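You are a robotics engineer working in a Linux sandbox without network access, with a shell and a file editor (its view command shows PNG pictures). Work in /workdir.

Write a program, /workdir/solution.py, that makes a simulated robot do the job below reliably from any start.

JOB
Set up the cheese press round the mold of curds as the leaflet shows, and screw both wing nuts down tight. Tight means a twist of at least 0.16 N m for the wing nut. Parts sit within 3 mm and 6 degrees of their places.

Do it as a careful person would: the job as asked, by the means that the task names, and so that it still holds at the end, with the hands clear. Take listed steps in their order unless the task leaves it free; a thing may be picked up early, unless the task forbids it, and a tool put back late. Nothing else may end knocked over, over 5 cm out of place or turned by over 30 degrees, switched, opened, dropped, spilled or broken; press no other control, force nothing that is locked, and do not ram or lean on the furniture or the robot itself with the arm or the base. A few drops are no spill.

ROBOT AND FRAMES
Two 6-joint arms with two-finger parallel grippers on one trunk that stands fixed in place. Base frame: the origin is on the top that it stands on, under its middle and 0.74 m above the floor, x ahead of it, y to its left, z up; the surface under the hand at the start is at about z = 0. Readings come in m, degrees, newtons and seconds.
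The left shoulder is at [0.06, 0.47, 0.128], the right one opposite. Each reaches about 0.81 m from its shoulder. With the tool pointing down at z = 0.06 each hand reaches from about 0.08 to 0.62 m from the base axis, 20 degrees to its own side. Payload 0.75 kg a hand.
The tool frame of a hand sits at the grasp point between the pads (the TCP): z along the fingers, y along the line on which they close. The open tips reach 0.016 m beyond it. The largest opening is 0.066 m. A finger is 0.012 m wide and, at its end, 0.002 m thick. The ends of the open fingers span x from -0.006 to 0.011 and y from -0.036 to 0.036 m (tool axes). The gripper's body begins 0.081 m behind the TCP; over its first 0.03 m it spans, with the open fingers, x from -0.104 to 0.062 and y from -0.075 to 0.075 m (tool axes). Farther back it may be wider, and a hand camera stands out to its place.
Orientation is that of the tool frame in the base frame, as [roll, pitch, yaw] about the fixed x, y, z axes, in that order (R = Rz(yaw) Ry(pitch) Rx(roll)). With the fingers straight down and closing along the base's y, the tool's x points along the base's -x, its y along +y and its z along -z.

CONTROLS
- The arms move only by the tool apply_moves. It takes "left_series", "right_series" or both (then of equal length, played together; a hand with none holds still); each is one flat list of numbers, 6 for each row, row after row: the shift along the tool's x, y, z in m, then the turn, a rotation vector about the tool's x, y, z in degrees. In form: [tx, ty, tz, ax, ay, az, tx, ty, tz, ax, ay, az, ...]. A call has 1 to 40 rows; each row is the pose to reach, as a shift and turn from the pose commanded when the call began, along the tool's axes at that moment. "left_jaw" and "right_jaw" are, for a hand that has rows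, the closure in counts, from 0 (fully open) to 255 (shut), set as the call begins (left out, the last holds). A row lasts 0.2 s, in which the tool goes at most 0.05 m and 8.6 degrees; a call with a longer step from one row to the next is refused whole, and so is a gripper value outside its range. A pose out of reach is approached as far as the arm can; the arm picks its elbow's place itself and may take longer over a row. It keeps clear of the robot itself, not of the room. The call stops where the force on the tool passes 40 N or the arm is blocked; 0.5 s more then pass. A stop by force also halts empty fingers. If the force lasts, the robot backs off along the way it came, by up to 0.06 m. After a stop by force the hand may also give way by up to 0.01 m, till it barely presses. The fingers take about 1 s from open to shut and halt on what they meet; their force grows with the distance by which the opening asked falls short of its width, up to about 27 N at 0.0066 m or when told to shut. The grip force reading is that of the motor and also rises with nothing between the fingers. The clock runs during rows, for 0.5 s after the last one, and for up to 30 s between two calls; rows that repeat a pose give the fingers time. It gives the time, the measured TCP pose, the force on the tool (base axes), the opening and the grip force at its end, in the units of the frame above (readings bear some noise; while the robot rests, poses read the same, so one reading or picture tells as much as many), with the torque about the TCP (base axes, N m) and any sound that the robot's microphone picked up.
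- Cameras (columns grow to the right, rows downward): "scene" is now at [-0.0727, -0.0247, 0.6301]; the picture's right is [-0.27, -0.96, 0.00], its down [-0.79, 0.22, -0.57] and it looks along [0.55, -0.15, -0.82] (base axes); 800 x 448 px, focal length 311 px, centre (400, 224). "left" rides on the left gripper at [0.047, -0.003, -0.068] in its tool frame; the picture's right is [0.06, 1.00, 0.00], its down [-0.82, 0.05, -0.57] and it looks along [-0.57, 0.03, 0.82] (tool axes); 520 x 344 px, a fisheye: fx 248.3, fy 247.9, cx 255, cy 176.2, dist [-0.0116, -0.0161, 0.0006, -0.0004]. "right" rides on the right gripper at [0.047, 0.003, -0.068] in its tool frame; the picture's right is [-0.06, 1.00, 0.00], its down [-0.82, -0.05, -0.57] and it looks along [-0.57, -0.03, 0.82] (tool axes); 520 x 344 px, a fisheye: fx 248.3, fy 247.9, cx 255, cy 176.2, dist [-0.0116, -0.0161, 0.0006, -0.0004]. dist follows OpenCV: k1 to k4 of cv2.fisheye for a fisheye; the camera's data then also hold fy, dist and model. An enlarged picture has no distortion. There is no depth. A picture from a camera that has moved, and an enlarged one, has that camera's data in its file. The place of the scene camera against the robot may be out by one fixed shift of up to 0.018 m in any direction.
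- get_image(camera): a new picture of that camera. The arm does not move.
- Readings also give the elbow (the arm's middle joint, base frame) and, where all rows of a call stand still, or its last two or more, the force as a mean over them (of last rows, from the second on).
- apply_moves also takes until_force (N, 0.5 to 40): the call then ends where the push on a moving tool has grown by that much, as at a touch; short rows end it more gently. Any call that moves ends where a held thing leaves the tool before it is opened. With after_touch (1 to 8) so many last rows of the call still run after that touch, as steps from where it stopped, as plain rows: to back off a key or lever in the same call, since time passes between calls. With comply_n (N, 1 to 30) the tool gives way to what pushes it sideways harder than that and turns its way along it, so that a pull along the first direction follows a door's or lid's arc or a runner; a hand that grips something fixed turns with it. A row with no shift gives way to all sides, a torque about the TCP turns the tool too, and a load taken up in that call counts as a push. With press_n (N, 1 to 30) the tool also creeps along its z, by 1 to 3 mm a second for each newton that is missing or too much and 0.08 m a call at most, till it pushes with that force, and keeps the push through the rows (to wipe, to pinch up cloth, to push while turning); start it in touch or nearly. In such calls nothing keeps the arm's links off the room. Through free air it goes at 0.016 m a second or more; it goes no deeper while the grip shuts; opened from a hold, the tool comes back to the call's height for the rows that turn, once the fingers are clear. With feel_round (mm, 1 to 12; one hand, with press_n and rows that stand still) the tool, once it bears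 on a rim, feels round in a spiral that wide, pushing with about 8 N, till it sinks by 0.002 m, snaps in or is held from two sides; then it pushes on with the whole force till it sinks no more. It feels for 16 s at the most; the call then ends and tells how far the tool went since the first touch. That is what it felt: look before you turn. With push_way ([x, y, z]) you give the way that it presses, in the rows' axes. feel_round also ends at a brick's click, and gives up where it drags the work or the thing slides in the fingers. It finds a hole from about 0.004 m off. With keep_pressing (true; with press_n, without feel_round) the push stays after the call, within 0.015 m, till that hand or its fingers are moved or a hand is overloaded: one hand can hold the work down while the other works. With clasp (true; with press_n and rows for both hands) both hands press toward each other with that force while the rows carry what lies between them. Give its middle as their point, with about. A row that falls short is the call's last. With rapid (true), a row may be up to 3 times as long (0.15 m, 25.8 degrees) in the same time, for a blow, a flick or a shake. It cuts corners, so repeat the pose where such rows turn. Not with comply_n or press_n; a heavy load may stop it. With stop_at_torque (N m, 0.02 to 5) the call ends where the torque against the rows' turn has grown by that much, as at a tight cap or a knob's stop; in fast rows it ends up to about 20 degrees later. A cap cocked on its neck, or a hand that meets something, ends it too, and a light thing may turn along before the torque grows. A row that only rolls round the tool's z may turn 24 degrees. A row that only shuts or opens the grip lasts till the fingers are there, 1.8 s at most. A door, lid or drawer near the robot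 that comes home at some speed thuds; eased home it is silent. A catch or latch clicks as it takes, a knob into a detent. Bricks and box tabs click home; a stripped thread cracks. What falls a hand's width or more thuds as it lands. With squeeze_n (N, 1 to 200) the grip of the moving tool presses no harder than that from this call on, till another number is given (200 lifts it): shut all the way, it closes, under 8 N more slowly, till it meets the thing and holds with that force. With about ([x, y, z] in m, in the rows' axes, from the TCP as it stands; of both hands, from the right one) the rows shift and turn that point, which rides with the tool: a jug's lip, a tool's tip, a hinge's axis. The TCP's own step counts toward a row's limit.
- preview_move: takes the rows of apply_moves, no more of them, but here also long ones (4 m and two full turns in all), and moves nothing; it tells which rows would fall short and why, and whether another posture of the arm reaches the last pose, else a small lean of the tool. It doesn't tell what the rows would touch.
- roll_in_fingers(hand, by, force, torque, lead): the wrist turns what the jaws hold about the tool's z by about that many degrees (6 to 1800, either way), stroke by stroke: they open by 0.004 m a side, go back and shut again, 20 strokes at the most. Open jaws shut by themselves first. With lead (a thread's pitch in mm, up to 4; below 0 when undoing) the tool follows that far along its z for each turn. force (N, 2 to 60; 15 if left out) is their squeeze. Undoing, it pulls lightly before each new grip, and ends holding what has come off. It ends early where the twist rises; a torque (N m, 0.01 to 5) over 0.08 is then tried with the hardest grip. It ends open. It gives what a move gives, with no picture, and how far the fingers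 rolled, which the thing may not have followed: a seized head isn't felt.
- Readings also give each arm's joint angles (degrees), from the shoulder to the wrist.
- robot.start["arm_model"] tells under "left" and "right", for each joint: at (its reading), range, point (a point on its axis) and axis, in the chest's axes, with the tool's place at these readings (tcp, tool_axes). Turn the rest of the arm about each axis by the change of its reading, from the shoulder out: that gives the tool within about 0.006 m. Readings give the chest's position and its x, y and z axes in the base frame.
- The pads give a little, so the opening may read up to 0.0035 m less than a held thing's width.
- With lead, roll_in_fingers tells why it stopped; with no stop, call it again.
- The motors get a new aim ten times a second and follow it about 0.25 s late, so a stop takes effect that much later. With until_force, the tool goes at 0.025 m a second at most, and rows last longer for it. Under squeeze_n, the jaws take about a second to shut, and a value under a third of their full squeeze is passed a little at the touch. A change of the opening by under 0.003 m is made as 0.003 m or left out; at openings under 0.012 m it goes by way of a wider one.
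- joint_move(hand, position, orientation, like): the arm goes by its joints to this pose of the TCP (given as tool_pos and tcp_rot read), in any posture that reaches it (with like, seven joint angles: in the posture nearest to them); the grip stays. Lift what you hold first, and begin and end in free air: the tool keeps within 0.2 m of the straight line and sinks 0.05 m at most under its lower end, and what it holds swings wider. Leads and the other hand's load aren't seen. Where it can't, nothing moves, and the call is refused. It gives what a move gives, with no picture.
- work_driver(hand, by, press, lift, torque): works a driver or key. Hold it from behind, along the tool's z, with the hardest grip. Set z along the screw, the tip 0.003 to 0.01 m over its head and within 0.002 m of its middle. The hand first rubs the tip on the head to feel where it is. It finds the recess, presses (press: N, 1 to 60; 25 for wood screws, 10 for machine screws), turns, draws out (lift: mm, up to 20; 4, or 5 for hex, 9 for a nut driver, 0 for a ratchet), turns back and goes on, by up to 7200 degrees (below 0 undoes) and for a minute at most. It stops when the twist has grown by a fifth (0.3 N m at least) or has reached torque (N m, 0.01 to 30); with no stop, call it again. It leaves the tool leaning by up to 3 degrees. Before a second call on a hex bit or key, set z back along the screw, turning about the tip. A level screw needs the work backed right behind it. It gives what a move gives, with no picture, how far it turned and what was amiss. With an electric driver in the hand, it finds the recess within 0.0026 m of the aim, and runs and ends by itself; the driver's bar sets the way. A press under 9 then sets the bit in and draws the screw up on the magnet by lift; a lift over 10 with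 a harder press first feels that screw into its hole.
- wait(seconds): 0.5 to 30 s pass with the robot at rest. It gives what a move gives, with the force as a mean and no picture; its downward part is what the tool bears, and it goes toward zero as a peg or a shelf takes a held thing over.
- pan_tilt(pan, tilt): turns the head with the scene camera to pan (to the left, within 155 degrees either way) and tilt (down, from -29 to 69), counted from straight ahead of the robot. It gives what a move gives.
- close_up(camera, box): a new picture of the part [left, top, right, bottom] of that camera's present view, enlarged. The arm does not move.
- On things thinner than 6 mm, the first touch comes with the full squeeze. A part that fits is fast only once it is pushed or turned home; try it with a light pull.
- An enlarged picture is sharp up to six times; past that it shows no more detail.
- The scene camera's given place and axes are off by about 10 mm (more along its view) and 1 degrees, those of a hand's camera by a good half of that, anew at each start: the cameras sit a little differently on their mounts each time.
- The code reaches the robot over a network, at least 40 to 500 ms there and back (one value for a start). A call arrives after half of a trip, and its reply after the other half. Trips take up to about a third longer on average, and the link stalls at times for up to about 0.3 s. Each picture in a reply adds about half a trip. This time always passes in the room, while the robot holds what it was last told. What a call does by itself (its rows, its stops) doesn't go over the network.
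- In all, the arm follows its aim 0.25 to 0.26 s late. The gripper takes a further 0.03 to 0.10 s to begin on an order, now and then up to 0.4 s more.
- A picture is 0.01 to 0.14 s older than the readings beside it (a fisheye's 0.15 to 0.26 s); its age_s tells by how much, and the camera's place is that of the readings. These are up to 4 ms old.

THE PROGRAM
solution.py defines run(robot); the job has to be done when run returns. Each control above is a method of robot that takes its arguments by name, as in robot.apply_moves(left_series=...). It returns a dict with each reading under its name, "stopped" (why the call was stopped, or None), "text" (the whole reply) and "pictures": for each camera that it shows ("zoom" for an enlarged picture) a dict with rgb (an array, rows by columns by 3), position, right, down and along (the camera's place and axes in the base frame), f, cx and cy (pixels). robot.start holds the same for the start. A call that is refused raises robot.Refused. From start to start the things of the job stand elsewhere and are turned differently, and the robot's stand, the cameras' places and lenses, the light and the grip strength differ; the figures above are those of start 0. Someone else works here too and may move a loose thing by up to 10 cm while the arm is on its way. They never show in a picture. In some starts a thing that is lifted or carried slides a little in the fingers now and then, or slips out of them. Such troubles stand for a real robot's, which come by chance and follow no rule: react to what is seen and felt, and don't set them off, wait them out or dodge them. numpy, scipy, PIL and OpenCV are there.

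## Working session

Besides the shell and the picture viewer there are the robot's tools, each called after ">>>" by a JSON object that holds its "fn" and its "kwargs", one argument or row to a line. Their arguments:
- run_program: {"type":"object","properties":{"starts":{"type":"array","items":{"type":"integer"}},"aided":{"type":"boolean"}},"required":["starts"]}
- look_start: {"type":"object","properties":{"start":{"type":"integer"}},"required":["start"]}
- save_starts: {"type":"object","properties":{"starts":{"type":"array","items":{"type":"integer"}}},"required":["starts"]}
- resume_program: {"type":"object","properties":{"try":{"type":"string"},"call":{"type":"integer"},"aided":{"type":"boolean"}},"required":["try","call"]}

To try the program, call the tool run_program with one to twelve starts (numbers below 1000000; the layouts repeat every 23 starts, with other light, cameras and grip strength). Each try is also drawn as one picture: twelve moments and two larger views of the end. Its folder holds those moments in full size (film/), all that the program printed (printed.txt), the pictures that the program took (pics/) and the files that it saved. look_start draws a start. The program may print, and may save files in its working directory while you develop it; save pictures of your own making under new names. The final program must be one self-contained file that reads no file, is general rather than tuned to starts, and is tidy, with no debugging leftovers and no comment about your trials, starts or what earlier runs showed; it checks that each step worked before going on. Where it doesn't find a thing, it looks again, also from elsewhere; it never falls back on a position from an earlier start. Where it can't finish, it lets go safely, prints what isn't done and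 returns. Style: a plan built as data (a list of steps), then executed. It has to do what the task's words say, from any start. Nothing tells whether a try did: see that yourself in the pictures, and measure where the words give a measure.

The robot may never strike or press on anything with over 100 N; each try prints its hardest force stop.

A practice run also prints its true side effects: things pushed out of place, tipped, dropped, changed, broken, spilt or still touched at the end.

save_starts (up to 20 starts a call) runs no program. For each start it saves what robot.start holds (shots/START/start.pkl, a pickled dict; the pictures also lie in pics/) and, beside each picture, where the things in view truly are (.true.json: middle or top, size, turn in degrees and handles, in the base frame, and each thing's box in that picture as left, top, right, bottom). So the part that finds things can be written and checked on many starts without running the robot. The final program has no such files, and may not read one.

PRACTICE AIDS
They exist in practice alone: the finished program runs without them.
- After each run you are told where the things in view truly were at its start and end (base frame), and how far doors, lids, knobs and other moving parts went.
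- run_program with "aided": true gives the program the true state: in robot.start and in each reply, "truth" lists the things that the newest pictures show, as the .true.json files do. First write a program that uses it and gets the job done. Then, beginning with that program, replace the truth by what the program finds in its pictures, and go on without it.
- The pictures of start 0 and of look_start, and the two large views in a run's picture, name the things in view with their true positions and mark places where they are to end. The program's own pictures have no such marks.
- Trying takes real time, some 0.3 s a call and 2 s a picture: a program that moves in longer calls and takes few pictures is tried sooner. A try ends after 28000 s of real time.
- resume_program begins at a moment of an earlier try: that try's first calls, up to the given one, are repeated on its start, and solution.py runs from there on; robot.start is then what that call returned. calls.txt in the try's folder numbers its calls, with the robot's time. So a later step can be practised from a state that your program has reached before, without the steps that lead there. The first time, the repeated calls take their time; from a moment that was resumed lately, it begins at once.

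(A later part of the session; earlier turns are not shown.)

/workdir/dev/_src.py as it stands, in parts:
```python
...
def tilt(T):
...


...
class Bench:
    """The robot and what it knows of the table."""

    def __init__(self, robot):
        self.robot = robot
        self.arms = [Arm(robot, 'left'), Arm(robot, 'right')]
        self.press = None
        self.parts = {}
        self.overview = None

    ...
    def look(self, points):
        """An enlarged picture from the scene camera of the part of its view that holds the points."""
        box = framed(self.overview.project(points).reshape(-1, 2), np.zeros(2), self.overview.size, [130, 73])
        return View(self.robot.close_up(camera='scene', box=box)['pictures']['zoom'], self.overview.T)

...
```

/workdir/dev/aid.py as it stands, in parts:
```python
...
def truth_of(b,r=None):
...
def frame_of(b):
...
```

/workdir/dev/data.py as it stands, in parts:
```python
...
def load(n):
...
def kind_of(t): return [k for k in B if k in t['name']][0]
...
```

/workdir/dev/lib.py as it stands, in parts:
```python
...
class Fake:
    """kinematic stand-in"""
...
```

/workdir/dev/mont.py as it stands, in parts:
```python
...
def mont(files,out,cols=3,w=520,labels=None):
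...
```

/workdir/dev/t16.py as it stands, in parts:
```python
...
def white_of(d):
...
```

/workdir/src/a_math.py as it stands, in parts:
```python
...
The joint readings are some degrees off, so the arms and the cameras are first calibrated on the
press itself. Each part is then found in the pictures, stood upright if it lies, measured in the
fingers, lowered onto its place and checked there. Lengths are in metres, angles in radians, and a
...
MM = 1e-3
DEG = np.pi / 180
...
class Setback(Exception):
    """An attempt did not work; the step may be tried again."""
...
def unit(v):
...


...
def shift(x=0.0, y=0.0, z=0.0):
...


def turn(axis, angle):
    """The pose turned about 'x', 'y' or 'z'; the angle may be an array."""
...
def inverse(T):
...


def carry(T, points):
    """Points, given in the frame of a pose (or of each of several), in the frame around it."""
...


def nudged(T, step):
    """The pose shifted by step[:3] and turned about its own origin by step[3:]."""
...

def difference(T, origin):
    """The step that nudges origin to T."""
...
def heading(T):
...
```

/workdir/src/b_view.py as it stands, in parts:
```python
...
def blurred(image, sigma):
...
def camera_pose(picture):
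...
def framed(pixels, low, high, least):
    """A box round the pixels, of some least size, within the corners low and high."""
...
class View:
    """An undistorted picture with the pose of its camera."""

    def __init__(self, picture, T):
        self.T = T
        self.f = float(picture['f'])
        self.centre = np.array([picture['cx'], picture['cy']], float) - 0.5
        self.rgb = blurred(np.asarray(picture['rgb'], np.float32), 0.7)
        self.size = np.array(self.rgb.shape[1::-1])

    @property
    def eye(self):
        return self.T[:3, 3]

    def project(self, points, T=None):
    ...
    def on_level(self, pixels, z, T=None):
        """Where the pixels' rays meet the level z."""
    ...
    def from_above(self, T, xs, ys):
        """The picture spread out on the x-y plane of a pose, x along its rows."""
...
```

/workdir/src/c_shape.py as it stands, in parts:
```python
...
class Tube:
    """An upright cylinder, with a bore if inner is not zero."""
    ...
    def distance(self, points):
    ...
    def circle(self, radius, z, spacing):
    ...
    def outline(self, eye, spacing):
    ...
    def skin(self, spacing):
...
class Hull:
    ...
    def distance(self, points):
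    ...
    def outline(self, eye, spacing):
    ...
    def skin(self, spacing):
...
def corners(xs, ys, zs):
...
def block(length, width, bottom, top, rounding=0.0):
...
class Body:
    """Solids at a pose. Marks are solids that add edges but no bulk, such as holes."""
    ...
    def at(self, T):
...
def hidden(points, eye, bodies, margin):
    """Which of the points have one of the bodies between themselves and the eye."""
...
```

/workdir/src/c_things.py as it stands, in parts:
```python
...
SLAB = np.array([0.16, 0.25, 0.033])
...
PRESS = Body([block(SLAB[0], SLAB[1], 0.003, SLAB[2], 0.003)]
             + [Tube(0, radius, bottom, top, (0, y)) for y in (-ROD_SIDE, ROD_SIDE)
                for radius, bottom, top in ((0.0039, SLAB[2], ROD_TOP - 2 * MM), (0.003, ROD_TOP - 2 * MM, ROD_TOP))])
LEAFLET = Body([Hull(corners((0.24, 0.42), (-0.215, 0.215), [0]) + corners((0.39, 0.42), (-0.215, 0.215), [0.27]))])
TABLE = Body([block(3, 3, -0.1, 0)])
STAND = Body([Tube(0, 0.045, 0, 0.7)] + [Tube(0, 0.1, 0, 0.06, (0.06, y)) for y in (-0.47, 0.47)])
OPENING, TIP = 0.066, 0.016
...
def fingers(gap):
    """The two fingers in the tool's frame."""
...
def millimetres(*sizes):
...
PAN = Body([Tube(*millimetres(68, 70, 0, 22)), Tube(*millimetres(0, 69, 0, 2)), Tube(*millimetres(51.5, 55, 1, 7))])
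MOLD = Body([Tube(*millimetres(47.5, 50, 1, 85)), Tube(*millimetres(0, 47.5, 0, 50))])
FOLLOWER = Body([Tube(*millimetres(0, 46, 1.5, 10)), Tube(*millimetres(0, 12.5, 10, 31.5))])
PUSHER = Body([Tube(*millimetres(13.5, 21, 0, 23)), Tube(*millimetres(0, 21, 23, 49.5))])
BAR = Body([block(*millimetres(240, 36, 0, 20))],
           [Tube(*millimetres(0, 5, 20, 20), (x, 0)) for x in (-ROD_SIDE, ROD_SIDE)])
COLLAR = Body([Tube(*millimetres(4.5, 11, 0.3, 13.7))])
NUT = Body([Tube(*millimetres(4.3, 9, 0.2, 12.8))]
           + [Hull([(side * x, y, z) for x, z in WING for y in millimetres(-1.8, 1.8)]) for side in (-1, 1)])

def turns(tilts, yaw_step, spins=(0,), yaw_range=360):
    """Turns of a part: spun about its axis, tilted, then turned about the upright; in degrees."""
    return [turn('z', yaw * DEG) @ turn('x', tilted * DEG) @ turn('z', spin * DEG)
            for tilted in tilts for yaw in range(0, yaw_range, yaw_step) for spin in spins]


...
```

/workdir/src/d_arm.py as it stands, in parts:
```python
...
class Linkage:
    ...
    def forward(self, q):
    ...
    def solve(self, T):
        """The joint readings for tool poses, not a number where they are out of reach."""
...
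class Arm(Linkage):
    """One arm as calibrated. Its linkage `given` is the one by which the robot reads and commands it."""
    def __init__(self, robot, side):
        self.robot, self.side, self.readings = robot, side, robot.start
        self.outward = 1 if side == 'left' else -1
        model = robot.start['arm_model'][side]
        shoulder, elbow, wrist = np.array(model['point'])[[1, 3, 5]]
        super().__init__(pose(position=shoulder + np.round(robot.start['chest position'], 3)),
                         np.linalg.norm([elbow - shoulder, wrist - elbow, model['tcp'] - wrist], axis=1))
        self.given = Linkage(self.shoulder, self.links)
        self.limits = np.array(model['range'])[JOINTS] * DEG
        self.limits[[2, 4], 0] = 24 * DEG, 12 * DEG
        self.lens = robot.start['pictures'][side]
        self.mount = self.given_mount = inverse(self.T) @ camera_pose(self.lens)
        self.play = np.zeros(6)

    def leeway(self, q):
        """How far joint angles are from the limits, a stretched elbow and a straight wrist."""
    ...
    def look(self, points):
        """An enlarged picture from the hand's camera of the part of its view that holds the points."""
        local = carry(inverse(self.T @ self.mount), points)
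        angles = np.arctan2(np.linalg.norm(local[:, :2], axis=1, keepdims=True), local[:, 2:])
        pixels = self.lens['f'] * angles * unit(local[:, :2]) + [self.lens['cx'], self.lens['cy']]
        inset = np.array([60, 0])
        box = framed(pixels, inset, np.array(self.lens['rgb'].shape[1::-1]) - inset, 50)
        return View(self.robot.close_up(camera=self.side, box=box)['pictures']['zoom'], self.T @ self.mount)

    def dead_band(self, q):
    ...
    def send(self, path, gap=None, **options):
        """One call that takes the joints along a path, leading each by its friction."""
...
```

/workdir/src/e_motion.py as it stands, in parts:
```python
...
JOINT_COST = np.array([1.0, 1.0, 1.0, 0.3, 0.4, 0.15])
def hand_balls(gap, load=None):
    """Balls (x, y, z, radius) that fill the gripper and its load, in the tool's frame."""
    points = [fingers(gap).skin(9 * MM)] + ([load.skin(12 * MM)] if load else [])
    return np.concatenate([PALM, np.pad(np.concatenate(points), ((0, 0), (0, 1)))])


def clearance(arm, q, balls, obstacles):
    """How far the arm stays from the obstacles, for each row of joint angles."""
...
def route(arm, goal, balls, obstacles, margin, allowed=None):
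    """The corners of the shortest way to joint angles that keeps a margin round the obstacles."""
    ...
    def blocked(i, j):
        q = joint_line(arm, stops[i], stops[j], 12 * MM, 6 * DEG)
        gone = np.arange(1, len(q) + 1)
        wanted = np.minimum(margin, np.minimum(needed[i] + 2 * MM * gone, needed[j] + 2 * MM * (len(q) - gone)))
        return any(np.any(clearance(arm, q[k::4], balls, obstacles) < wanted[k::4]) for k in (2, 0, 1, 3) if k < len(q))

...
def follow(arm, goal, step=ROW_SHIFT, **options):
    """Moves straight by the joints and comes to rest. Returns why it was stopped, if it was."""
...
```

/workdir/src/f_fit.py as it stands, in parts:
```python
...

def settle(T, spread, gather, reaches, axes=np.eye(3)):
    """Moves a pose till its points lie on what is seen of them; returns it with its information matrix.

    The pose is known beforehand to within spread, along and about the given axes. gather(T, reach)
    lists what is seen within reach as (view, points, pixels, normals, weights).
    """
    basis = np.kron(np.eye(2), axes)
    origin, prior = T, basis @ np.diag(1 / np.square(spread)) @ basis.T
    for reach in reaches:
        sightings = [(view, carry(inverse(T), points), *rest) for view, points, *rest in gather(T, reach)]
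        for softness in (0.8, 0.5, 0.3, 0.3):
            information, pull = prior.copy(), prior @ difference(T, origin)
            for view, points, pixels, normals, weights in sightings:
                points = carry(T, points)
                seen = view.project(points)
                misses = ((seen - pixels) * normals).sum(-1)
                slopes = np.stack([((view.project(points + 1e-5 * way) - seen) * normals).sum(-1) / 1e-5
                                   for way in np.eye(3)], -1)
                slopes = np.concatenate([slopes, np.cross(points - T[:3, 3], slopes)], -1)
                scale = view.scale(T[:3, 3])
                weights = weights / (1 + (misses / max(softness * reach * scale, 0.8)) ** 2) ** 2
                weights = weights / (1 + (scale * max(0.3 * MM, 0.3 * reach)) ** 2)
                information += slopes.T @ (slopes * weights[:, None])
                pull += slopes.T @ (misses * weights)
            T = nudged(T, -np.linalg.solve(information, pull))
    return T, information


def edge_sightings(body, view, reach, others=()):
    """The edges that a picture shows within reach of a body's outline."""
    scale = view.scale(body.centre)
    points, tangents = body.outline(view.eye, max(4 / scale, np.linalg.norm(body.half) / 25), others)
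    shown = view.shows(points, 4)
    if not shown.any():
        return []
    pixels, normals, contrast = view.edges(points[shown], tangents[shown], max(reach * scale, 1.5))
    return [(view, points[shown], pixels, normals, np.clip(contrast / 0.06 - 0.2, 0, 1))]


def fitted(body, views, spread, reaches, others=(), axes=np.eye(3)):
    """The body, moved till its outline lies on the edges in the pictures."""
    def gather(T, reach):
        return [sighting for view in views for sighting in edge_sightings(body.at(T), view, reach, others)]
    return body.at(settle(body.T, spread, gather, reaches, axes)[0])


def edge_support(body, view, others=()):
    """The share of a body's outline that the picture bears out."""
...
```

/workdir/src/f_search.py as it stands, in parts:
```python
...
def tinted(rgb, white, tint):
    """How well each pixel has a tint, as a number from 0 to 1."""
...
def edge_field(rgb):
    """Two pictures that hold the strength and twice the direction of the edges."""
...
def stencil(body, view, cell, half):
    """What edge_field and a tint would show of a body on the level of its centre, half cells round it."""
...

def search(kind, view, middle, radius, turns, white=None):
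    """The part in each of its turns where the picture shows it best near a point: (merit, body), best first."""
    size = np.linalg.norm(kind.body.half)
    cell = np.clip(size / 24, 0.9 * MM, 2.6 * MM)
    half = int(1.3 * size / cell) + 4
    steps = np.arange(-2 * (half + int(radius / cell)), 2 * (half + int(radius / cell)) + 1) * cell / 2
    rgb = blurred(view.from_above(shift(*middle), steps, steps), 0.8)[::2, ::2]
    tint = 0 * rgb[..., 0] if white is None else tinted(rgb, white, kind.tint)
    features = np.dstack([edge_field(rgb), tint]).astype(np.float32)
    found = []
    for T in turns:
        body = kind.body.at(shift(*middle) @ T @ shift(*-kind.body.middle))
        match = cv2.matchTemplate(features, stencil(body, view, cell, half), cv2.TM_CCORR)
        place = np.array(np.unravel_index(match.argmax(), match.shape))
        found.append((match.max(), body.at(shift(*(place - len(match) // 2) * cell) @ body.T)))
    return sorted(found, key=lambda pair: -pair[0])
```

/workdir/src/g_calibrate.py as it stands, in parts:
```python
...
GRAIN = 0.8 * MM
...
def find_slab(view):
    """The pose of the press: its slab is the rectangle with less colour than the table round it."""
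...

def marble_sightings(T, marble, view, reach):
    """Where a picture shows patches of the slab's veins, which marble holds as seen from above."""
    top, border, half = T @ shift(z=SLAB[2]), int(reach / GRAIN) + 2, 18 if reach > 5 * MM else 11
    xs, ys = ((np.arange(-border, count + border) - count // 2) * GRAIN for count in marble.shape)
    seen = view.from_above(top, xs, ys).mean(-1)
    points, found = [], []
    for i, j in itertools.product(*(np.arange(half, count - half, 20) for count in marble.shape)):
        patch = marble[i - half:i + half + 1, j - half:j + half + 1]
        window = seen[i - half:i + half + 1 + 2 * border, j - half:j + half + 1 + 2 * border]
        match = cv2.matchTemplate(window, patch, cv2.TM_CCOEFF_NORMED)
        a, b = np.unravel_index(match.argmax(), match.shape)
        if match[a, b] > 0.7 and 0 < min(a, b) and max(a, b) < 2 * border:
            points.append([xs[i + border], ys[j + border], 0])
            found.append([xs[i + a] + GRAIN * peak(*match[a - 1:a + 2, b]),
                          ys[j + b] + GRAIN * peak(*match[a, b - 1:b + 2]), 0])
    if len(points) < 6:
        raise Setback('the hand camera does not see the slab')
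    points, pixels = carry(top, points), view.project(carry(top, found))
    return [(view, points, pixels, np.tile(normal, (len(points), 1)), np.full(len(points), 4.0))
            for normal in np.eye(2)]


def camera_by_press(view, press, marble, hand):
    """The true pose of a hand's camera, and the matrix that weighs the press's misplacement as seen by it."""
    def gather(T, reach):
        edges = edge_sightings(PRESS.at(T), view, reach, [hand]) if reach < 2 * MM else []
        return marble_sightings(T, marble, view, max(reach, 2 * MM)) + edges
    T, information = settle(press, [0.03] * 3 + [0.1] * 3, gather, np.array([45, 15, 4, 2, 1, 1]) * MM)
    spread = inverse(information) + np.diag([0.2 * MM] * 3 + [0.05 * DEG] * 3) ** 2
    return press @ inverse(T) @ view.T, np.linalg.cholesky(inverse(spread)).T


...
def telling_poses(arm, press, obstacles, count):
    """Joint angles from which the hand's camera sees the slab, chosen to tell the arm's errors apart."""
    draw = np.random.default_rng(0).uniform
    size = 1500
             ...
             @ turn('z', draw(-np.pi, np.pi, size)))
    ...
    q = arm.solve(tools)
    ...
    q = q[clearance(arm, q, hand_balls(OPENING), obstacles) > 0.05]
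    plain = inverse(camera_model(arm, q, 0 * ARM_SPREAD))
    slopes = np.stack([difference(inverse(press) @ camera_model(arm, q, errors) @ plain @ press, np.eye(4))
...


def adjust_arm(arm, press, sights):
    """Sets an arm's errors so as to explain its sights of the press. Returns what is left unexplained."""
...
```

View /workdir/pics/m.png

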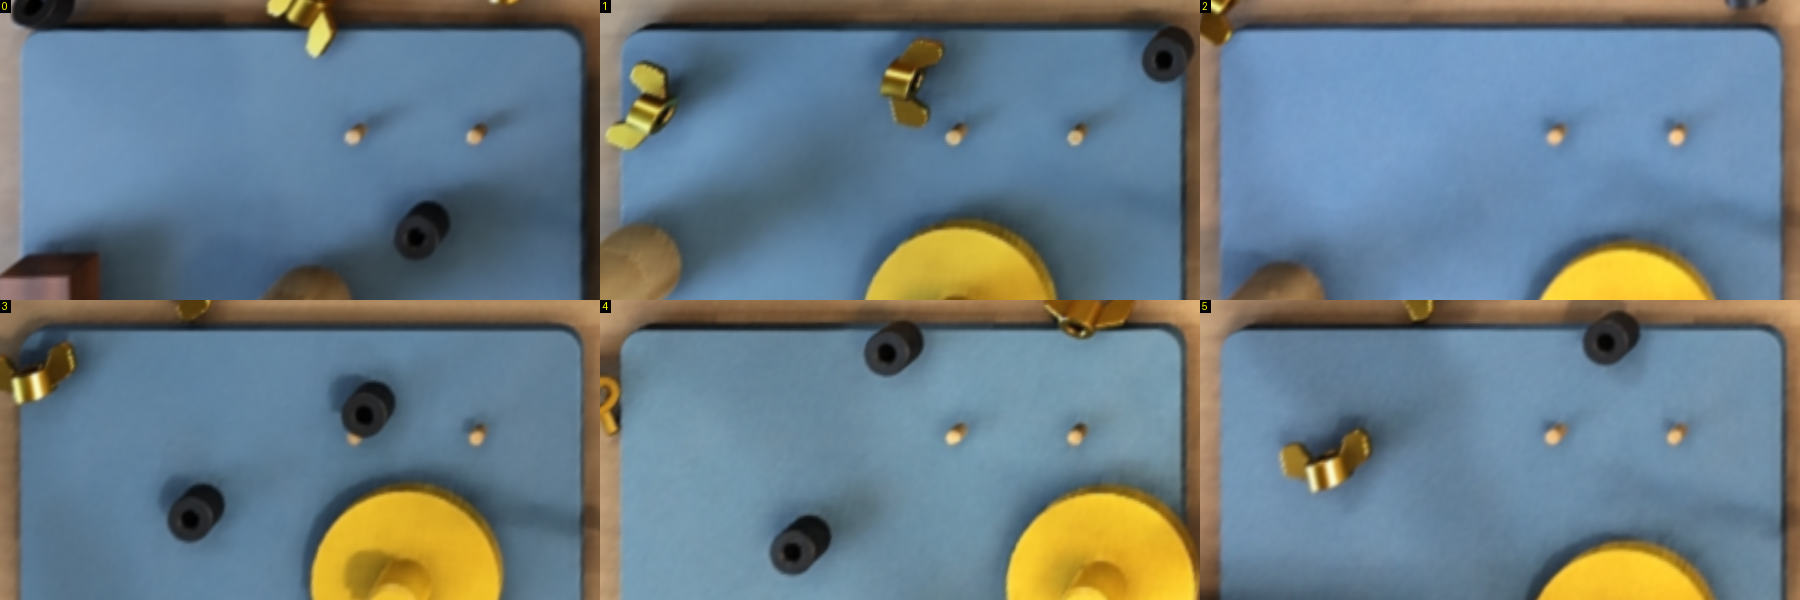

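```bash
cd /workdir; python3 - <<'E'
import re
def sub(f,a,b,n=1):
    s=open(f).read(); assert a in s,(f,a); open(f,'w').write(s.replace(a,b,n))
# views carry the fingers that screen them
sub('src/b_view.py','''    """An undistorted picture with the pose of its camera."""

    def __init__(self, picture, T):
        self.T = T
''','''    """An undistorted picture with the pose of its camera and the bodies that screen its view."""

    def __init__(self, picture, T, screens=()):
        self.T, self.screens = T, screens
''')
sub('src/d_arm.py','''        return View(self.robot.close_up(camera=self.side, box=box)['pictures']['zoom'], self.T @ self.mount)
''','''        picture = self.robot.close_up(camera=self.side, box=box)['pictures']['zoom']
        return View(picture, self.T @ self.mount, [fingers(self.gap).at(self.T)] + self.carried())

    def carried(self):
        return [self.load.at(self.T @ self.load.T)] if self.load else []

    def set_gap(self, gap):
        self.send(self.q[None], gap)
''')
sub('src/d_arm.py','''        self.play = np.zeros(6)
''','''        self.play = np.zeros(6)
        self.load = None
''')
sub('src/f_fit.py','''    points, tangents = body.outline(view.eye, max(4 / scale, np.linalg.norm(body.half) / 25), others)
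''','''    others = [other for other in (*others, *view.screens) if other.solids is not body.solids]
    points, tangents = body.outline(view.eye, max(4 / scale, np.linalg.norm(body.half) / 25), others)
''')
sub('src/f_fit.py','''def settle(T, spread, gather, reaches, axes=np.eye(3)):''','''def settle(T, spread, gather, reaches):''')
sub('src/f_fit.py','along and about the given axes','along and about its own axes')
sub('src/f_fit.py','np.kron(np.eye(2), axes)','np.kron(np.eye(2), T[:3, :3])')
sub('src/f_fit.py','''def fitted(body, views, spread, reaches, others=(), axes=np.eye(3)):
    """The body, moved till its outline lies on the edges in the pictures."""
    def gather(T, reach):
        return [sighting for view in views for sighting in edge_sightings(body.at(T), view, reach, others)]
    return body.at(settle(body.T, spread, gather, reaches, axes)[0])
''','''def fitted(body, views, spread, reaches, others=(), pivot=None):
    """The body, moved till its outline lies on the edges in the pictures.

    The spread (mm and degrees) holds for the pivot, a pose that moves with the body. Reaches are in mm.
    """
    pivot = shift(*body.centre) if pivot is None else pivot
    fixed = inverse(pivot) @ body.T

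    def gather(T, reach):
        return [sighting for view in views for sighting in edge_sightings(body.at(T @ fixed), view, reach, others)]
    return body.at(settle(pivot, spread * UNITS, gather, millimetres(*reaches))[0] @ fixed)
''')
sub('src/a_math.py','''UP = np''','''UNITS = np.array([MM] * 3 + [DEG] * 3)
UP = np''')
sub('src/g_calibrate.py','def camera_by_press(view, press, marble, hand):','def camera_by_press(view, press, marble):')
sub('src/g_calibrate.py','view, reach, [hand])','view, reach)')
s=open('src/g_calibrate.py').read()
a=s.index('    draw = np.random'); b=s.index('    plain = inverse(')
s=s[:a]+'''    q = viewpoints(arm, carry(press, SLAB[2] * UP), 0.25, obstacles, 0.05, np.random.default_rng(0))
'''+s[b:]
open('src/g_calibrate.py','w').write(s)

sub('src/e_motion.py','''    points = [fingers(gap).skin(9 * MM)] + ([load.skin(12 * MM)] if load else [])
''','''    fine = fingers(gap).skin(3 * MM)
    points = [fingers(gap).skin(12 * MM), fine[fine[:, 2] > 6 * MM]] + ([load.skin(12 * MM)] if load else [])
''')
sub('src/e_motion.py','''        gone = np.arange(1, len(q) + 1)
''','''        if allowed and not allowed(arm.forward(q)).all():
            return True
        gone = np.arange(1, len(q) + 1)
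''')
s=open('src/e_motion.py').read()
s+='''

def slide(arm, T, step=10 * MM, **options):
    """Takes the tool along a straight line to a pose near by. Returns the step that is still missing."""
    start = arm.T
    whole = difference(T, start)
    rows = 1 + int(max(np.linalg.norm(whole[:3]) / step, np.linalg.norm(whole[3:]) / (4 * DEG)))
    path = arm.solve(np.array([nudged(start, whole * share) for share in np.linspace(0, 1, rows + 1)[1:]]))
    if not np.isfinite(path).all() or np.abs(np.diff([arm.q, *path], axis=0)).max() > 45 * DEG:
        raise Setback(f'the {arm.side} arm cannot reach there')
    stopped = arm.send(path[[*range(rows), -1]], **options)
    if stopped:
        raise Setback(f'the {arm.side} arm was stopped: {stopped}')
    return difference(T, arm.T)


def align(arm, T, points, tolerance, tries=6):
    """Corrects the tool's pose till some points that ride with it are where that pose would have them."""
    for _ in range(tries):
        misses = (carry(T, points) - carry(arm.T, points)) * [1, 1, 0.6]
        if np.linalg.norm(misses, axis=-1).max() < tolerance:
            break
        slide(arm, T)


def viewpoints(arm, aim, distance, obstacles, margin, chance, size=1500):
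    """Joint angles, drawn by chance, from which the hand's camera looks down on a point."""
    draw = chance.uniform
    tools = (turn('z', draw(-np.pi, np.pi, size)) @ turn('y', np.pi + draw(0, 50 * DEG, size))
             @ turn('z', draw(-np.pi, np.pi, size)))
    sights = distance * draw(0.8, 1.2, (size, 1)) * unit(draw([-0.25, -0.6, 1], [0.25, -0.25, 1], (size, 3)))
    tools[:, :3, 3] = aim - np.einsum('nij,nj->ni', tools[:, :3, :3], carry(arm.mount, sights))
    q = arm.solve(tools)
    q = q[(arm.leeway(q) > 8 * DEG) & (unit((tools @ arm.mount)[:, :3, 3] - aim)[:, 2] > 0.7)]
    return q[clearance(arm, q, hand_balls(OPENING), obstacles) > margin]
'''
open('src/e_motion.py','w').write(s)

s=open('src/c_things.py').read()
s=s.replace('(-0.215, 0.215)','(-0.3, 0.3)')
s=s.replace('''TABLE = Body''','''BOARD_TOP = 0.01
BOARD = Body([block(0.33, 0.28, 0, BOARD_TOP, 0.002)])
PEGS = Body([Tube(0, 0.004, BOARD_TOP, 0.018, (-0.115, y)) for y in (0.03, 0.09)])
TABLE = Body''')
s=s[:s.index("\n\ndef turns(")]
open('src/c_things.py','w').write(s)

s=open('src/f_search.py').read()
s=s[:s.index('def search(')]+'''def search(shape, turns, view, middle, radius, tint=None):
    """For each turn of a shape, the two places near a point where the picture shows it best, as (merit, body)."""
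    size = np.linalg.norm(shape.half)
    cell = np.clip(size / 24, 0.9 * MM, 2.6 * MM)
    half = int(1.3 * size / cell) + 4
    steps = np.arange(-2 * (half + int(radius / cell)), 2 * (half + int(radius / cell)) + 1) * cell / 2
    rgb = blurred(view.from_above(shift(*middle), steps, steps), 0.8)[::2, ::2]
    features = np.dstack([edge_field(rgb), tint(rgb) if tint else 0 * rgb[..., 0]]).astype(np.float32)
    found = []
    for T in turns:
        body = shape.at(shift(*middle) @ T @ shift(*-shape.middle))
        match = cv2.matchTemplate(features, stencil(body, view, cell, half), cv2.TM_CCORR)
        for _ in range(2):
            row, column = np.unravel_index(match.argmax(), match.shape)
            offset = (np.array([row, column]) - len(match) // 2) * cell
            found.append((match[row, column], body.at(shift(*offset) @ body.T)))
            cv2.circle(match, (int(column), int(row)), int(size / cell), 0, -1)
    return found


def crossing(eyes, points):
    """The point that is nearest to the lines from the eyes through the points."""
    rays = unit(np.array(points) - eyes)
    aside = np.eye(3) - rays[:, :, None] * rays[:, None]
    return np.linalg.solve(aside.sum(0), np.einsum('nij,nj->i', aside, eyes))


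def recognised(kind, views, guess, others):
    """The part as pictures from several sides show it near a guess, and how well they bear it out."""
    def judged(body):
        body = fitted(body, views, [4, 4, 4, 12, 12, 12], (3, 2, 1.5, 1, 1), others)
        return np.mean([edge_support(body, view, others) for view in views]), body

    finds = zip(*(search(kind.shape, kind.usual + kind.odd, view, guess.centre, 0.015)[::2] for view in views))
    starts = [guess]
    for find in sorted(finds, key=lambda find: -sum(merit for merit, _ in find))[:6]:
        centres = [body.centre for _, body in find]
        body = find[0][1]
        starts.append(body.at(shift(*crossing([view.eye for view in views], centres) - body.centre) @ body.T))
    return judged(max(map(judged, starts), key=lambda pair: pair[0])[1])
'''
open('src/f_search.py','w').write(s)
E
cat > src/c_zkinds.py <<'E'


def turns(tilts, yaw_step, spins=(0,), yaw_range=360):
    """Turns of a part: spun about its axis, tilted, then turned about the upright; in degrees."""
    return [turn('z', yaw * DEG) @ turn('x', tilted * DEG) @ turn('z', spin * DEG)
            for tilted in tilts for yaw in range(0, yaw_range, yaw_step) for spin in spins]


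def pinches(place, width, depths, leans, slacks=(14,)):
    """Grips about a pose on a part, closing along its y and leaning about it; in mm and degrees.

    The depth is how far the finger tips reach beyond that pose, the slack how much wider they open.
    """
    return [Grip(place @ turn('y', np.pi + lean * DEG) @ shift(z=depth * MM - TIP), width * MM,
                 (width + slack) * MM, (depths[0] - depth) / 10 + (slacks[0] - slack) / 10)
            for depth in depths for lean in leans for slack in slacks]


def wall_pinches(radius, top, width, depth):
    return [grip for side in (-1, 1)
            for grip in pinches(shift(*millimetres(0, side * radius, top - depth + 7)), width, [7], range(-20, 21, 5))]


Grip = collections.namedtuple('Grip', 'T width opening cost')
Kind = collections.namedtuple('Kind', 'shape count tint usual odd symmetries grips')
UPRIGHT, ROUND, TWO_WAYS = [np.eye(4)], turns([0], 10), turns([0], 180)
ANY_LEAN = np.arange(-180, 180, 7.5)
KINDS = {
    'pan': Kind(PAN, 1, 'plain', UPRIGHT, [], ROUND, wall_pinches(69, 22, 2, 17)),
    'mold': Kind(MOLD, 1, 'plain', UPRIGHT, [], ROUND, wall_pinches(48.75, 85, 2.5, 24)),
    'follower': Kind(FOLLOWER, 1, 'yellow', UPRIGHT, [], ROUND,
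                     pinches(shift(z=23 * MM), 25, [8], range(-30, 31, 5))),
    'pusher': Kind(PUSHER, 1, 'wood', UPRIGHT + turns([90], 15), [turn('x', np.pi)], ROUND,
                   pinches(shift(z=32 * MM), 42, [12], ANY_LEAN, (16, 10))),
    'bar': Kind(BAR, 1, 'brown', turns([0], 3, yaw_range=180), [], TWO_WAYS,
                pinches(shift(z=10 * MM), 36, [6, 4], range(-25, 26, 5), (16, 10))),
    'collar': Kind(COLLAR, 2, 'black', UPRIGHT + turns([90], 30, yaw_range=180), turns([30, 60], 30),
                   ROUND + [shift(z=14 * MM) @ T for T in turns([180], 10)],
                   pinches(shift(z=7 * MM), 22, [5, 3, 1], ANY_LEAN, (14, 8))),
    'nut': Kind(NUT, 2, 'yellow', turns([0], 20, yaw_range=180) + turns([90, 135], 20),
                turns([25, 65, 115, 160], 20) + turns([80, 105], 20, (-25, 25)), TWO_WAYS,
                pinches(shift(z=15 * MM) @ turn('z', np.pi / 2), 42, [7, 5, 3], ANY_LEAN, (14, 8))
                + [grip for side in (-1, 1) for grip in
                   pinches(shift(z=6.5 * MM) @ turn('x', side * np.pi / 2), 13, [6, 4], (-10, 0, 10), (10, 6))
                   + pinches(shift(z=6.5 * MM) @ turn('x', side * np.pi / 2), 13, [6, 4], (170, 180, 190), (10, 6))]),
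}
E
cat > src/h_bench.py <<'E'


# ---------------------------------------------------------------- the bench

class Bench:
    """The robot and what it knows of the table."""

    def __init__(self, robot):
        self.robot = robot
        self.arms = [Arm(robot, 'left'), Arm(robot, 'right')]
        self.chance = np.random.default_rng(0)
        self.overview = self.press = self.marble = self.white = None
        self.boards = []
        self.loose = {name: [] for name in KINDS}
        self.mounted = {}

    def things(self, *ignored):
        """The press, the boards and the parts."""
        bodies = [PRESS.at(self.press), *self.boards, *self.mounted.values(), *sum(self.loose.values(), [])]
        return [body for body in bodies if body not in ignored]

    def obstacles(self, *ignored):
        room = [TABLE if self.boards else TABLE.at(shift(z=0.08)), STAND]
        return room if self.press is None else room + [LEAFLET.at(self.press), *self.things(*ignored)]

    def level(self, point):
        """The height of the table, or of the board, under a point."""
        probe = np.array([[*point[:2], BOARD_TOP / 2]])
        return BOARD_TOP * any(board.distance(probe)[0] < 0 for board in self.boards)

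    def travel(self, arm, goal, margin=0.015, allowed=None):
        balls = hand_balls(arm.gap, arm.load)
        for corner in route(arm, goal, balls, self.obstacles(), margin, allowed):
            stopped = follow(arm, corner)
            if stopped:
                raise Setback(f'the {arm.side} arm was stopped: {stopped}')

    def park(self, *arms):
        for arm in arms:
            home = shift(0.27, 0.56 * arm.outward, 0.3) @ turn('y', np.pi)
            if np.linalg.norm(arm.T[:3, 3] - home[:3, 3]) > 0.03:
                self.travel(arm, arm.solve(home), 0.025)

    def look(self, points):
        """An enlarged picture from the scene camera of the part of its view that holds the points."""
        box = framed(self.overview.project(points).reshape(-1, 2), np.zeros(2), self.overview.size, [130, 73])
        return View(self.robot.close_up(camera='scene', box=box)['pictures']['zoom'], self.overview.T)

    def find_press(self):
        for arm in self.arms:
            high = shift(z=max(0.28 - arm.T[2, 3], 0.0)) @ arm.T
            if arm.leeway(arm.solve(high)) > 0:
                follow(arm, arm.solve(high))
            self.park(arm)
        self.robot.pan_tilt(pan=0, tilt=55)
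        picture = self.robot.get_image(camera='scene')['pictures']['scene']
        self.overview = View(picture, camera_pose(picture))
        press = PRESS.at(find_slab(self.overview))
        view = self.look(surroundings(press, 0.02))
        press = fitted(press, [view], [30, 30, 15, 1.5, 1.5, 5], (12, 8, 5, 3, 2, 1, 1), pivot=press.T)
        self.press = shift(*press.T[:2, 3]) @ turn('z', heading(press.T))
        view.T = self.overview.T = self.press @ inverse(press.T) @ view.T
        xs, ys = (np.arange(-count, count + 1) * GRAIN for count in (SLAB[:2] / 2 / GRAIN).astype(int) - 4)
        top = view.from_above(self.press @ shift(z=SLAB[2]), xs, ys)
        self.marble, self.white = top.mean(-1), np.median(top, (0, 1))

    def calibrate(self):
        self.find_press()
        for arm in self.arms:
            sights = []
            for q in telling_poses(arm, self.press, self.obstacles(), 10):
                self.travel(arm, q, 0.03)
                view = arm.look(carry(self.press, corners((-0.1, 0.1), (-0.14, 0.14), [SLAB[2]])))
                try:
                    sights.append((arm.q, *camera_by_press(view, self.press, self.marble)))
                except Setback:
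                    continue
                adjust_arm(arm, self.press, sights)
            self.park(arm)

    def tint(self, name):
        return lambda rgb: tinted(rgb, self.white, name)

    def find_boards(self, views):
        boards = []
        for side, view in views.items():
            yaws = list(turn('z', np.arange(-44, 45, 2) * DEG))
            found = search(BOARD, yaws, view, np.array([0.34, 0.3 * side, BOARD_TOP / 2]), 0.15, self.tint('blue'))
            board = fitted(max(found, key=lambda pair: pair[0])[1], [view], [5, 5, 0.01, 0.01, 0.01, 2], (5, 3, 2, 1))
            boards += [board] + [PEGS.at(board.T)] * (side < 0)
        self.boards = boards

    def scan(self, kind, views):
        """The places on the table where the scene camera may be showing a kind of part, likeliest first."""
        found, steps = [], np.arange(-0.06, 0.06, 2 * MM)
        for x, y in itertools.product(np.arange(0.11, 0.6, 0.11), np.arange(-0.605, 0.61, 0.11)):
            view, middle = views[np.sign(y)], np.array([x, y, BOARD_TOP / 2 + kind.shape.middle[2]])
            if blurred(self.tint(kind.tint)(view.from_above(shift(*middle), steps, steps)), 2).max() > 0.4:
                found += [(*pair, view) for pair in search(kind.shape, kind.usual, view, middle, 0.06,
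                                                           self.tint(kind.tint))]
        taken = [STAND, LEAFLET.at(self.press), *(body for body in self.things() if body not in self.boards)]
        for merit, body, view in sorted(found, key=lambda find: -find[0]):
            height = body.centre[2] - body.skin(0.01)[:, 2].min() + self.level(body.centre)
            centre = view.on_level(view.project(body.centre), height)
            if merit > 0.35 and min(other.distance(centre[None])[0] for other in taken) > 4 * MM:
                body = fitted(body.at(shift(*centre - body.centre) @ body.T), [view], [3, 3, 0.5, 3, 3, 5], (3, 2, 1))
                taken.append(body)
                yield body

    def survey(self):
        """Finds the boards and the loose parts with the scene camera."""
        self.park(*self.arms)
        views = {side: self.look(np.array(corners((0.05, 0.62), (0, 0.65 * side), (0, 0.05)))) for side in (1, -1)}
        self.find_boards(views)
        self.loose = {name: [] for name in KINDS}
        for name, kind in KINDS.items():
            missing = kind.count - sum(body.solids is kind.shape.solids for body in self.mounted.values())
            self.loose[name] = list(itertools.islice(self.scan(kind, views), missing))

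    def views_of(self, arm, body):
        """Two pictures of a body from the hand's camera, taken from different sides."""
        size, others = np.linalg.norm(body.half), self.things(body)
        q = viewpoints(arm, body.centre, 0.15 + size, self.obstacles(), 0.025, self.chance)
        if len(q) < 10:
            raise Setback(f'the {arm.side} hand cannot look there')
        q = q[:150]
        eyes = (arm.forward(q) @ arm.mount)[:, :3, 3]
        points = body.skin(size / 2)
        points = points[np.linspace(0, len(points) - 1, 16).astype(int)]
        screened = hidden(np.tile(points, (len(q), 1)), np.repeat(eyes, len(points), 0), others, -MM)
        rays = unit(eyes - body.centre)
        merit = rays[:, 2] - 2 * screened.reshape(len(q), -1).mean(1)
        views = []
        for _ in range(2):
            best = (merit - 0.15 * np.linalg.norm((q - arm.q) * JOINT_COST, axis=1)).argmax()
            self.travel(arm, q[best], 0.02)
            views.append(arm.look(surroundings(body, 0.02)))
            merit += 2 * np.minimum(np.linalg.norm(rays - rays[best], axis=1), 0.75)
        return views

    def inspect(self, kind, guess):
        """Measures a part with the camera of the nearer hand."""
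        arm = min(self.arms, key=lambda arm: np.linalg.norm((arm.shoulder[:3, 3] + arm.T[:3, 3] / 4
                                                             - 1.25 * guess.centre)[:2]))
        self.park(*(other for other in self.arms if other is not arm))
        support, body = recognised(kind, self.views_of(arm, guess), guess, self.things(guess))
        if support < 0.4:
            raise Setback('the part is not where it was expected')
        return body
E
cat >> src/c_shape.py <<'E'


def surroundings(body, margin):
    """The corners of a box round a body."""
    return carry(body.T, body.middle + np.array(corners(*[(-1, 1)] * 3)) * (body.half + margin))
E
cat > dev/e5.py <<'E'
def main(robot):
    b=Bench(robot); b.calibrate(); F=frame_of(b); tr=truth_of(b)
    t0=_time.process_time(); b.survey(); print('survey',_time.process_time()-t0)
    rec=[]
    for name,kind in KINDS.items():
        for g in b.loose[name]:
            t=min((t for t in tr if name in t['name']),key=lambda t:np.linalg.norm(carry(F,t['centre'])-g.centre)); c=carry(F,t['centre'])
            arm=b.arms[0 if g.centre[1]>0 else 1]
            try:
                vs=b.views_of(arm,g)
            except Setback as e:
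                print(name,e); continue
            rec.append((name,t,F,g.T,[(dict(rgb=v.raw,f=v.f,cx=v.centre[0]+.5,cy=v.centre[1]+.5),v.T,v.screens[0].T) for v in vs],
                        [(n,o.T) for n in KINDS for o in b.loose[n] if o is not g],[o.T for o in b.boards],b.press))
            print(name,(g.centre-c)/MM)
    pickle.dump(rec,open('insp.pkl','wb'))
E
python3 dev/build.py dev/aid.py dev/e5.py
cd dev; cat > t18.py <<'E'
from data import *
from t16 import white_of
for n in map(int,sys.argv[1:]):
    d=load(n); b=Bench(Fake(n)); b.press=d['press']; b.white=white_of(d); b.park=lambda *a:None
    b.look=lambda P: d['left' if P[:,1].mean()>0 else 'right']
    t0=time.time(); b.survey(); out=[]
    for k,L in b.loose.items():
        C=[c for t,c,v in d['parts'] if kind_of(t)==k]
        out+=[f"{k}:{min(np.linalg.norm(g.centre-c) for c in C)*1e3:.0f}" for g in L]
    print(n,' '.join(out),round(time.time()-t0,1))
E
python3 t18.py 0 1 2 3 4 5 6 7 8 9 > /tmp/a.txt & python3 t18.py 10 11 12 13 14 15 16 17 18 19; wait; cat /tmp/a.txt
```

```text
1133 lines
10 pan:2 mold:1 follower:2 pusher:1 bar:1 collar:1 collar:0 nut:1 nut:1 14.8
11 pan:2 mold:1 follower:2 pusher:0 bar:0 collar:0 collar:0 nut:0 nut:1 15.1
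12 pan:3 mold:2 follower:2 pusher:0 bar:1 collar:1 collar:90 nut:0 nut:1 14.2
13 pan:1 mold:1 follower:2 pusher:1 bar:0 collar:0 collar:0 nut:1 nut:1 12.5
14 pan:2 mold:1 follower:2 pusher:0 bar:0 collar:0 collar:0 nut:1 nut:1 12.4
15 pan:3 mold:2 follower:2 pusher:1 bar:2 collar:1 collar:2 nut:1 nut:1 13.7
16 pan:2 mold:1 follower:2 pusher:1 bar:17 collar:0 collar:0 nut:0 nut:0 11.7
17 pan:2 mold:1 follower:1 pusher:1 bar:0 collar:0 collar:278 nut:0 nut:1 12.3
18 pan:1 mold:1 follower:1 pusher:1 bar:1 collar:1 collar:1 nut:0 nut:0 9.7
19 pan:1 mold:1 follower:1 pusher:1 bar:1 collar:0 collar:1 nut:1 nut:5 9.3
0 pan:11 mold:1 follower:2 pusher:1 bar:1 collar:0 collar:0 nut:1 nut:2 14.7
1 pan:1 mold:1 follower:2 pusher:1 bar:1 collar:0 collar:0 nut:0 nut:0 13.8
2 pan:12 mold:1 follower:2 pusher:1 bar:1 collar:1 collar:6 nut:1 nut:2 11.7
3 pan:2 mold:1 follower:1 pusher:1 bar:1 collar:0 collar:1 nut:0 nut:1 13.9
4 pan:1 mold:1 follower:2 pusher:1 bar:0 collar:0 collar:0 nut:2 nut:2 13.7
5 pan:2 mold:1 follower:2 pusher:1 bar:1 collar:0 collar:1 nut:2 nut:1 13.6
6 pan:13 mold:0 follower:2 pusher:1 bar:0 collar:1 collar:1 nut:0 nut:1 14.7
7 pan:1 mold:1 follower:2 pusher:0 bar:0 collar:0 collar:0 nut:0 nut:1 12.3
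8 pan:1 mold:1 follower:2 pusher:1 bar:0 collar:0 collar:1 nut:1 nut:1 12.1
9 pan:2 mold:1 follower:2 pusher:16 bar:1 collar:0 collar:1 nut:1 nut:2 11.5
```

```bash
cd /workdir; sed -i "s/UPRIGHT + turns(\[90\], 30, yaw_range=180), turns(\[30, 60\], 30),/UPRIGHT + turns([45], 30) + turns([90], 30, yaw_range=180), turns([25, 65], 30),/" src/c_zkinds.py; sed -i 's/guess.centre, 0.015)/guess.centre, 0.02)/' src/f_search.py; cd dev; python3 -m cProfile -s tottime t18.py 12 17 | head -24
```

```text
12 pan:3 mold:2 follower:2 pusher:0 bar:1 collar:1 collar:90 nut:0 nut:1 17.0
17 pan:2 mold:1 follower:1 pusher:1 bar:0 collar:0 collar:1 nut:0 nut:1 15.7
         14519447 function calls (14502640 primitive calls) in 33.304 seconds

   Ordered by: internal time

   ncalls  tottime  percall  cumtime  percall filename:lineno(function)
     4682   13.224    0.003   13.224    0.003 {matchTemplate}
   714575    2.504    0.000    2.504    0.000 {method 'reduce' of 'numpy.ufunc' objects}
     9504    1.927    0.000    6.960    0.001 _src.py:326(hidden)
    24619    1.686    0.000    1.686    0.000 _src.py:143(project)
   130673    1.470    0.000    4.286    0.000 _src.py:305(distance)
    68602    0.708    0.000    2.318    0.000 numeric.py:1556(cross)
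    86571    0.629    0.000    1.047    0.000 _src.py:222(distance)
   414594    0.578    0.000    0.911    0.000 numeric.py:1420(normalize_axis_tuple)
    59801    0.519    0.000    0.604    0.000 _src.py:60(carry)
   192163    0.466    0.000    0.965    0.000 _linalg.py:2623(norm)
    86571    0.418    0.000    0.418    0.000 _src.py:199(outside)
     2836    0.414    0.000    2.657    0.001 _src.py:264(outline)
    48041    0.410    0.000    1.208    0.000 _src.py:204(line)
   207070    0.392    0.000    1.477    0.000 numeric.py:1482(moveaxis)
     4682    0.300    0.000   14.320    0.003 _src.py:769(stencil)
   123948    0.298    0.000    0.884    0.000 _src.py:31(unit)
     5046    0.258    0.000    0.279    0.000 _shape_base_impl.py:676(dstack)
```

```bash
cd /workdir; python3 - <<'E'
s=open('src/h_bench.py').read()
a=s.index('    def scan('); b=s.index('    def views_of(')
s=s[:a]+'''    def scan(self, kind, views):
        """The places on the table where the scene camera may be showing a kind of part, likeliest first."""
        taken = [STAND, LEAFLET.at(self.press), *self.things(*self.boards)]
        found, tint, steps = [], self.tint(kind.tint), np.arange(-0.056, 0.057, 4 * MM)
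        for x, y in itertools.product(np.arange(0.11, 0.6, 0.11), np.arange(-0.605, 0.61, 0.11)):
            view, middle = views[np.sign(y)], np.array([x, y, BOARD_TOP / 2 + kind.shape.middle[2]])
            places = middle + np.array(corners(steps, steps, [0]))
            places = places[blurred(tint(view.from_above(shift(*middle), steps, steps)), 1).ravel() > 0.45]
            if len(places) and not hidden(places, view.eye, taken[1:], 2 * MM).all():
                found += [(*pair, view) for pair in search(kind.shape, kind.usual, view, middle, 0.06, tint)]
        for merit, body, view in sorted(found, key=lambda find: -find[0]):
            height = body.centre[2] - body.skin(0.01)[:, 2].min() + self.level(body.centre)
            centre = view.on_level(view.project(body.centre), height)
            if merit > 0.35 and min(other.distance(centre[None])[0] for other in taken) > 4 * MM:
                body = fitted(body.at(shift(*centre - body.centre) @ body.T), [view], [3, 3, 0.5, 3, 3, 5], (3, 2, 1))
                taken.append(body)
                yield body

    def survey(self):
        """Finds the boards and the loose parts with the scene camera."""
        self.park(*self.arms)
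        views = {side: self.look(np.array(corners((0.05, 0.62), (0, 0.65 * side), (0, 0.05)))) for side in (1, -1)}
        self.find_boards(views)
        self.loose = {name: [] for name in KINDS}
        for name, kind in KINDS.items():
            missing = kind.count - sum(body.solids is kind.shape.solids for body in self.mounted.values())
            self.loose[name] = list(itertools.islice(self.scan(kind, views), missing))

'''+s[b:]
open('src/h_bench.py','w').write(s)
E
sed -i "s/turns(\[0\], 3, yaw_range=180)/turns([0], 4, yaw_range=180)/" src/c_zkinds.py
cd dev; cat > t19.py <<'E'
from data import *
from t16 import white_of
ims=[]
for n,k in ((12,'collar'),(17,'collar'),(2,'collar'),(9,'pusher'),(19,'nut'),(2,'nut')):
    d=load(n); v=d['right']; w=white_of(d); kind=KINDS[k]
    for t,c,z in d['parts']:
        if kind_of(t)==k and (t['tilt']>5 or k=='pusher'):
            r=sorted(search(kind.shape,kind.usual,v,c,0.02,lambda x:tinted(x,w,kind.tint)),key=lambda p:-p[0])[0]
            print(n,k,t['tilt'],r[0],(r[1].centre-c)*1e3,tilt(r[1].T)/DEG); ims.append(draw(z,[r[1]]))
mont(ims,'../pics/m.png',4,450)
E
python3 t19.py; python3 t18.py 12 17
```

```text
12 collar 36 0.8009919 [ 0.  -0.9  0. ] 45.0
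17 collar 41 0.915394 [0.9 0.  0. ] 45.0
2 collar 37 0.8867924 [0. 0. 0.] 45.0
9 pusher 0 0.7491714 [0.  1.6 0. ] 0.0
19 nut 71 0.37230766 [1.06 7.43 0.  ] 90.0
19 nut 90 0.79373646 [-1.06  0.    0.  ] 90.0
2 nut 90 0.86343807 [-1.06  0.    0.  ] 90.0
2 nut 78 0.8349994 [1.06 1.06 0.  ] 90.0
12 pan:3 mold:2 follower:2 pusher:0 bar:0 collar:1 collar:90 nut:0 nut:1 10.8
17 pan:2 mold:1 follower:1 pusher:1 bar:0 collar:0 collar:1 nut:0 nut:1 10.6
```

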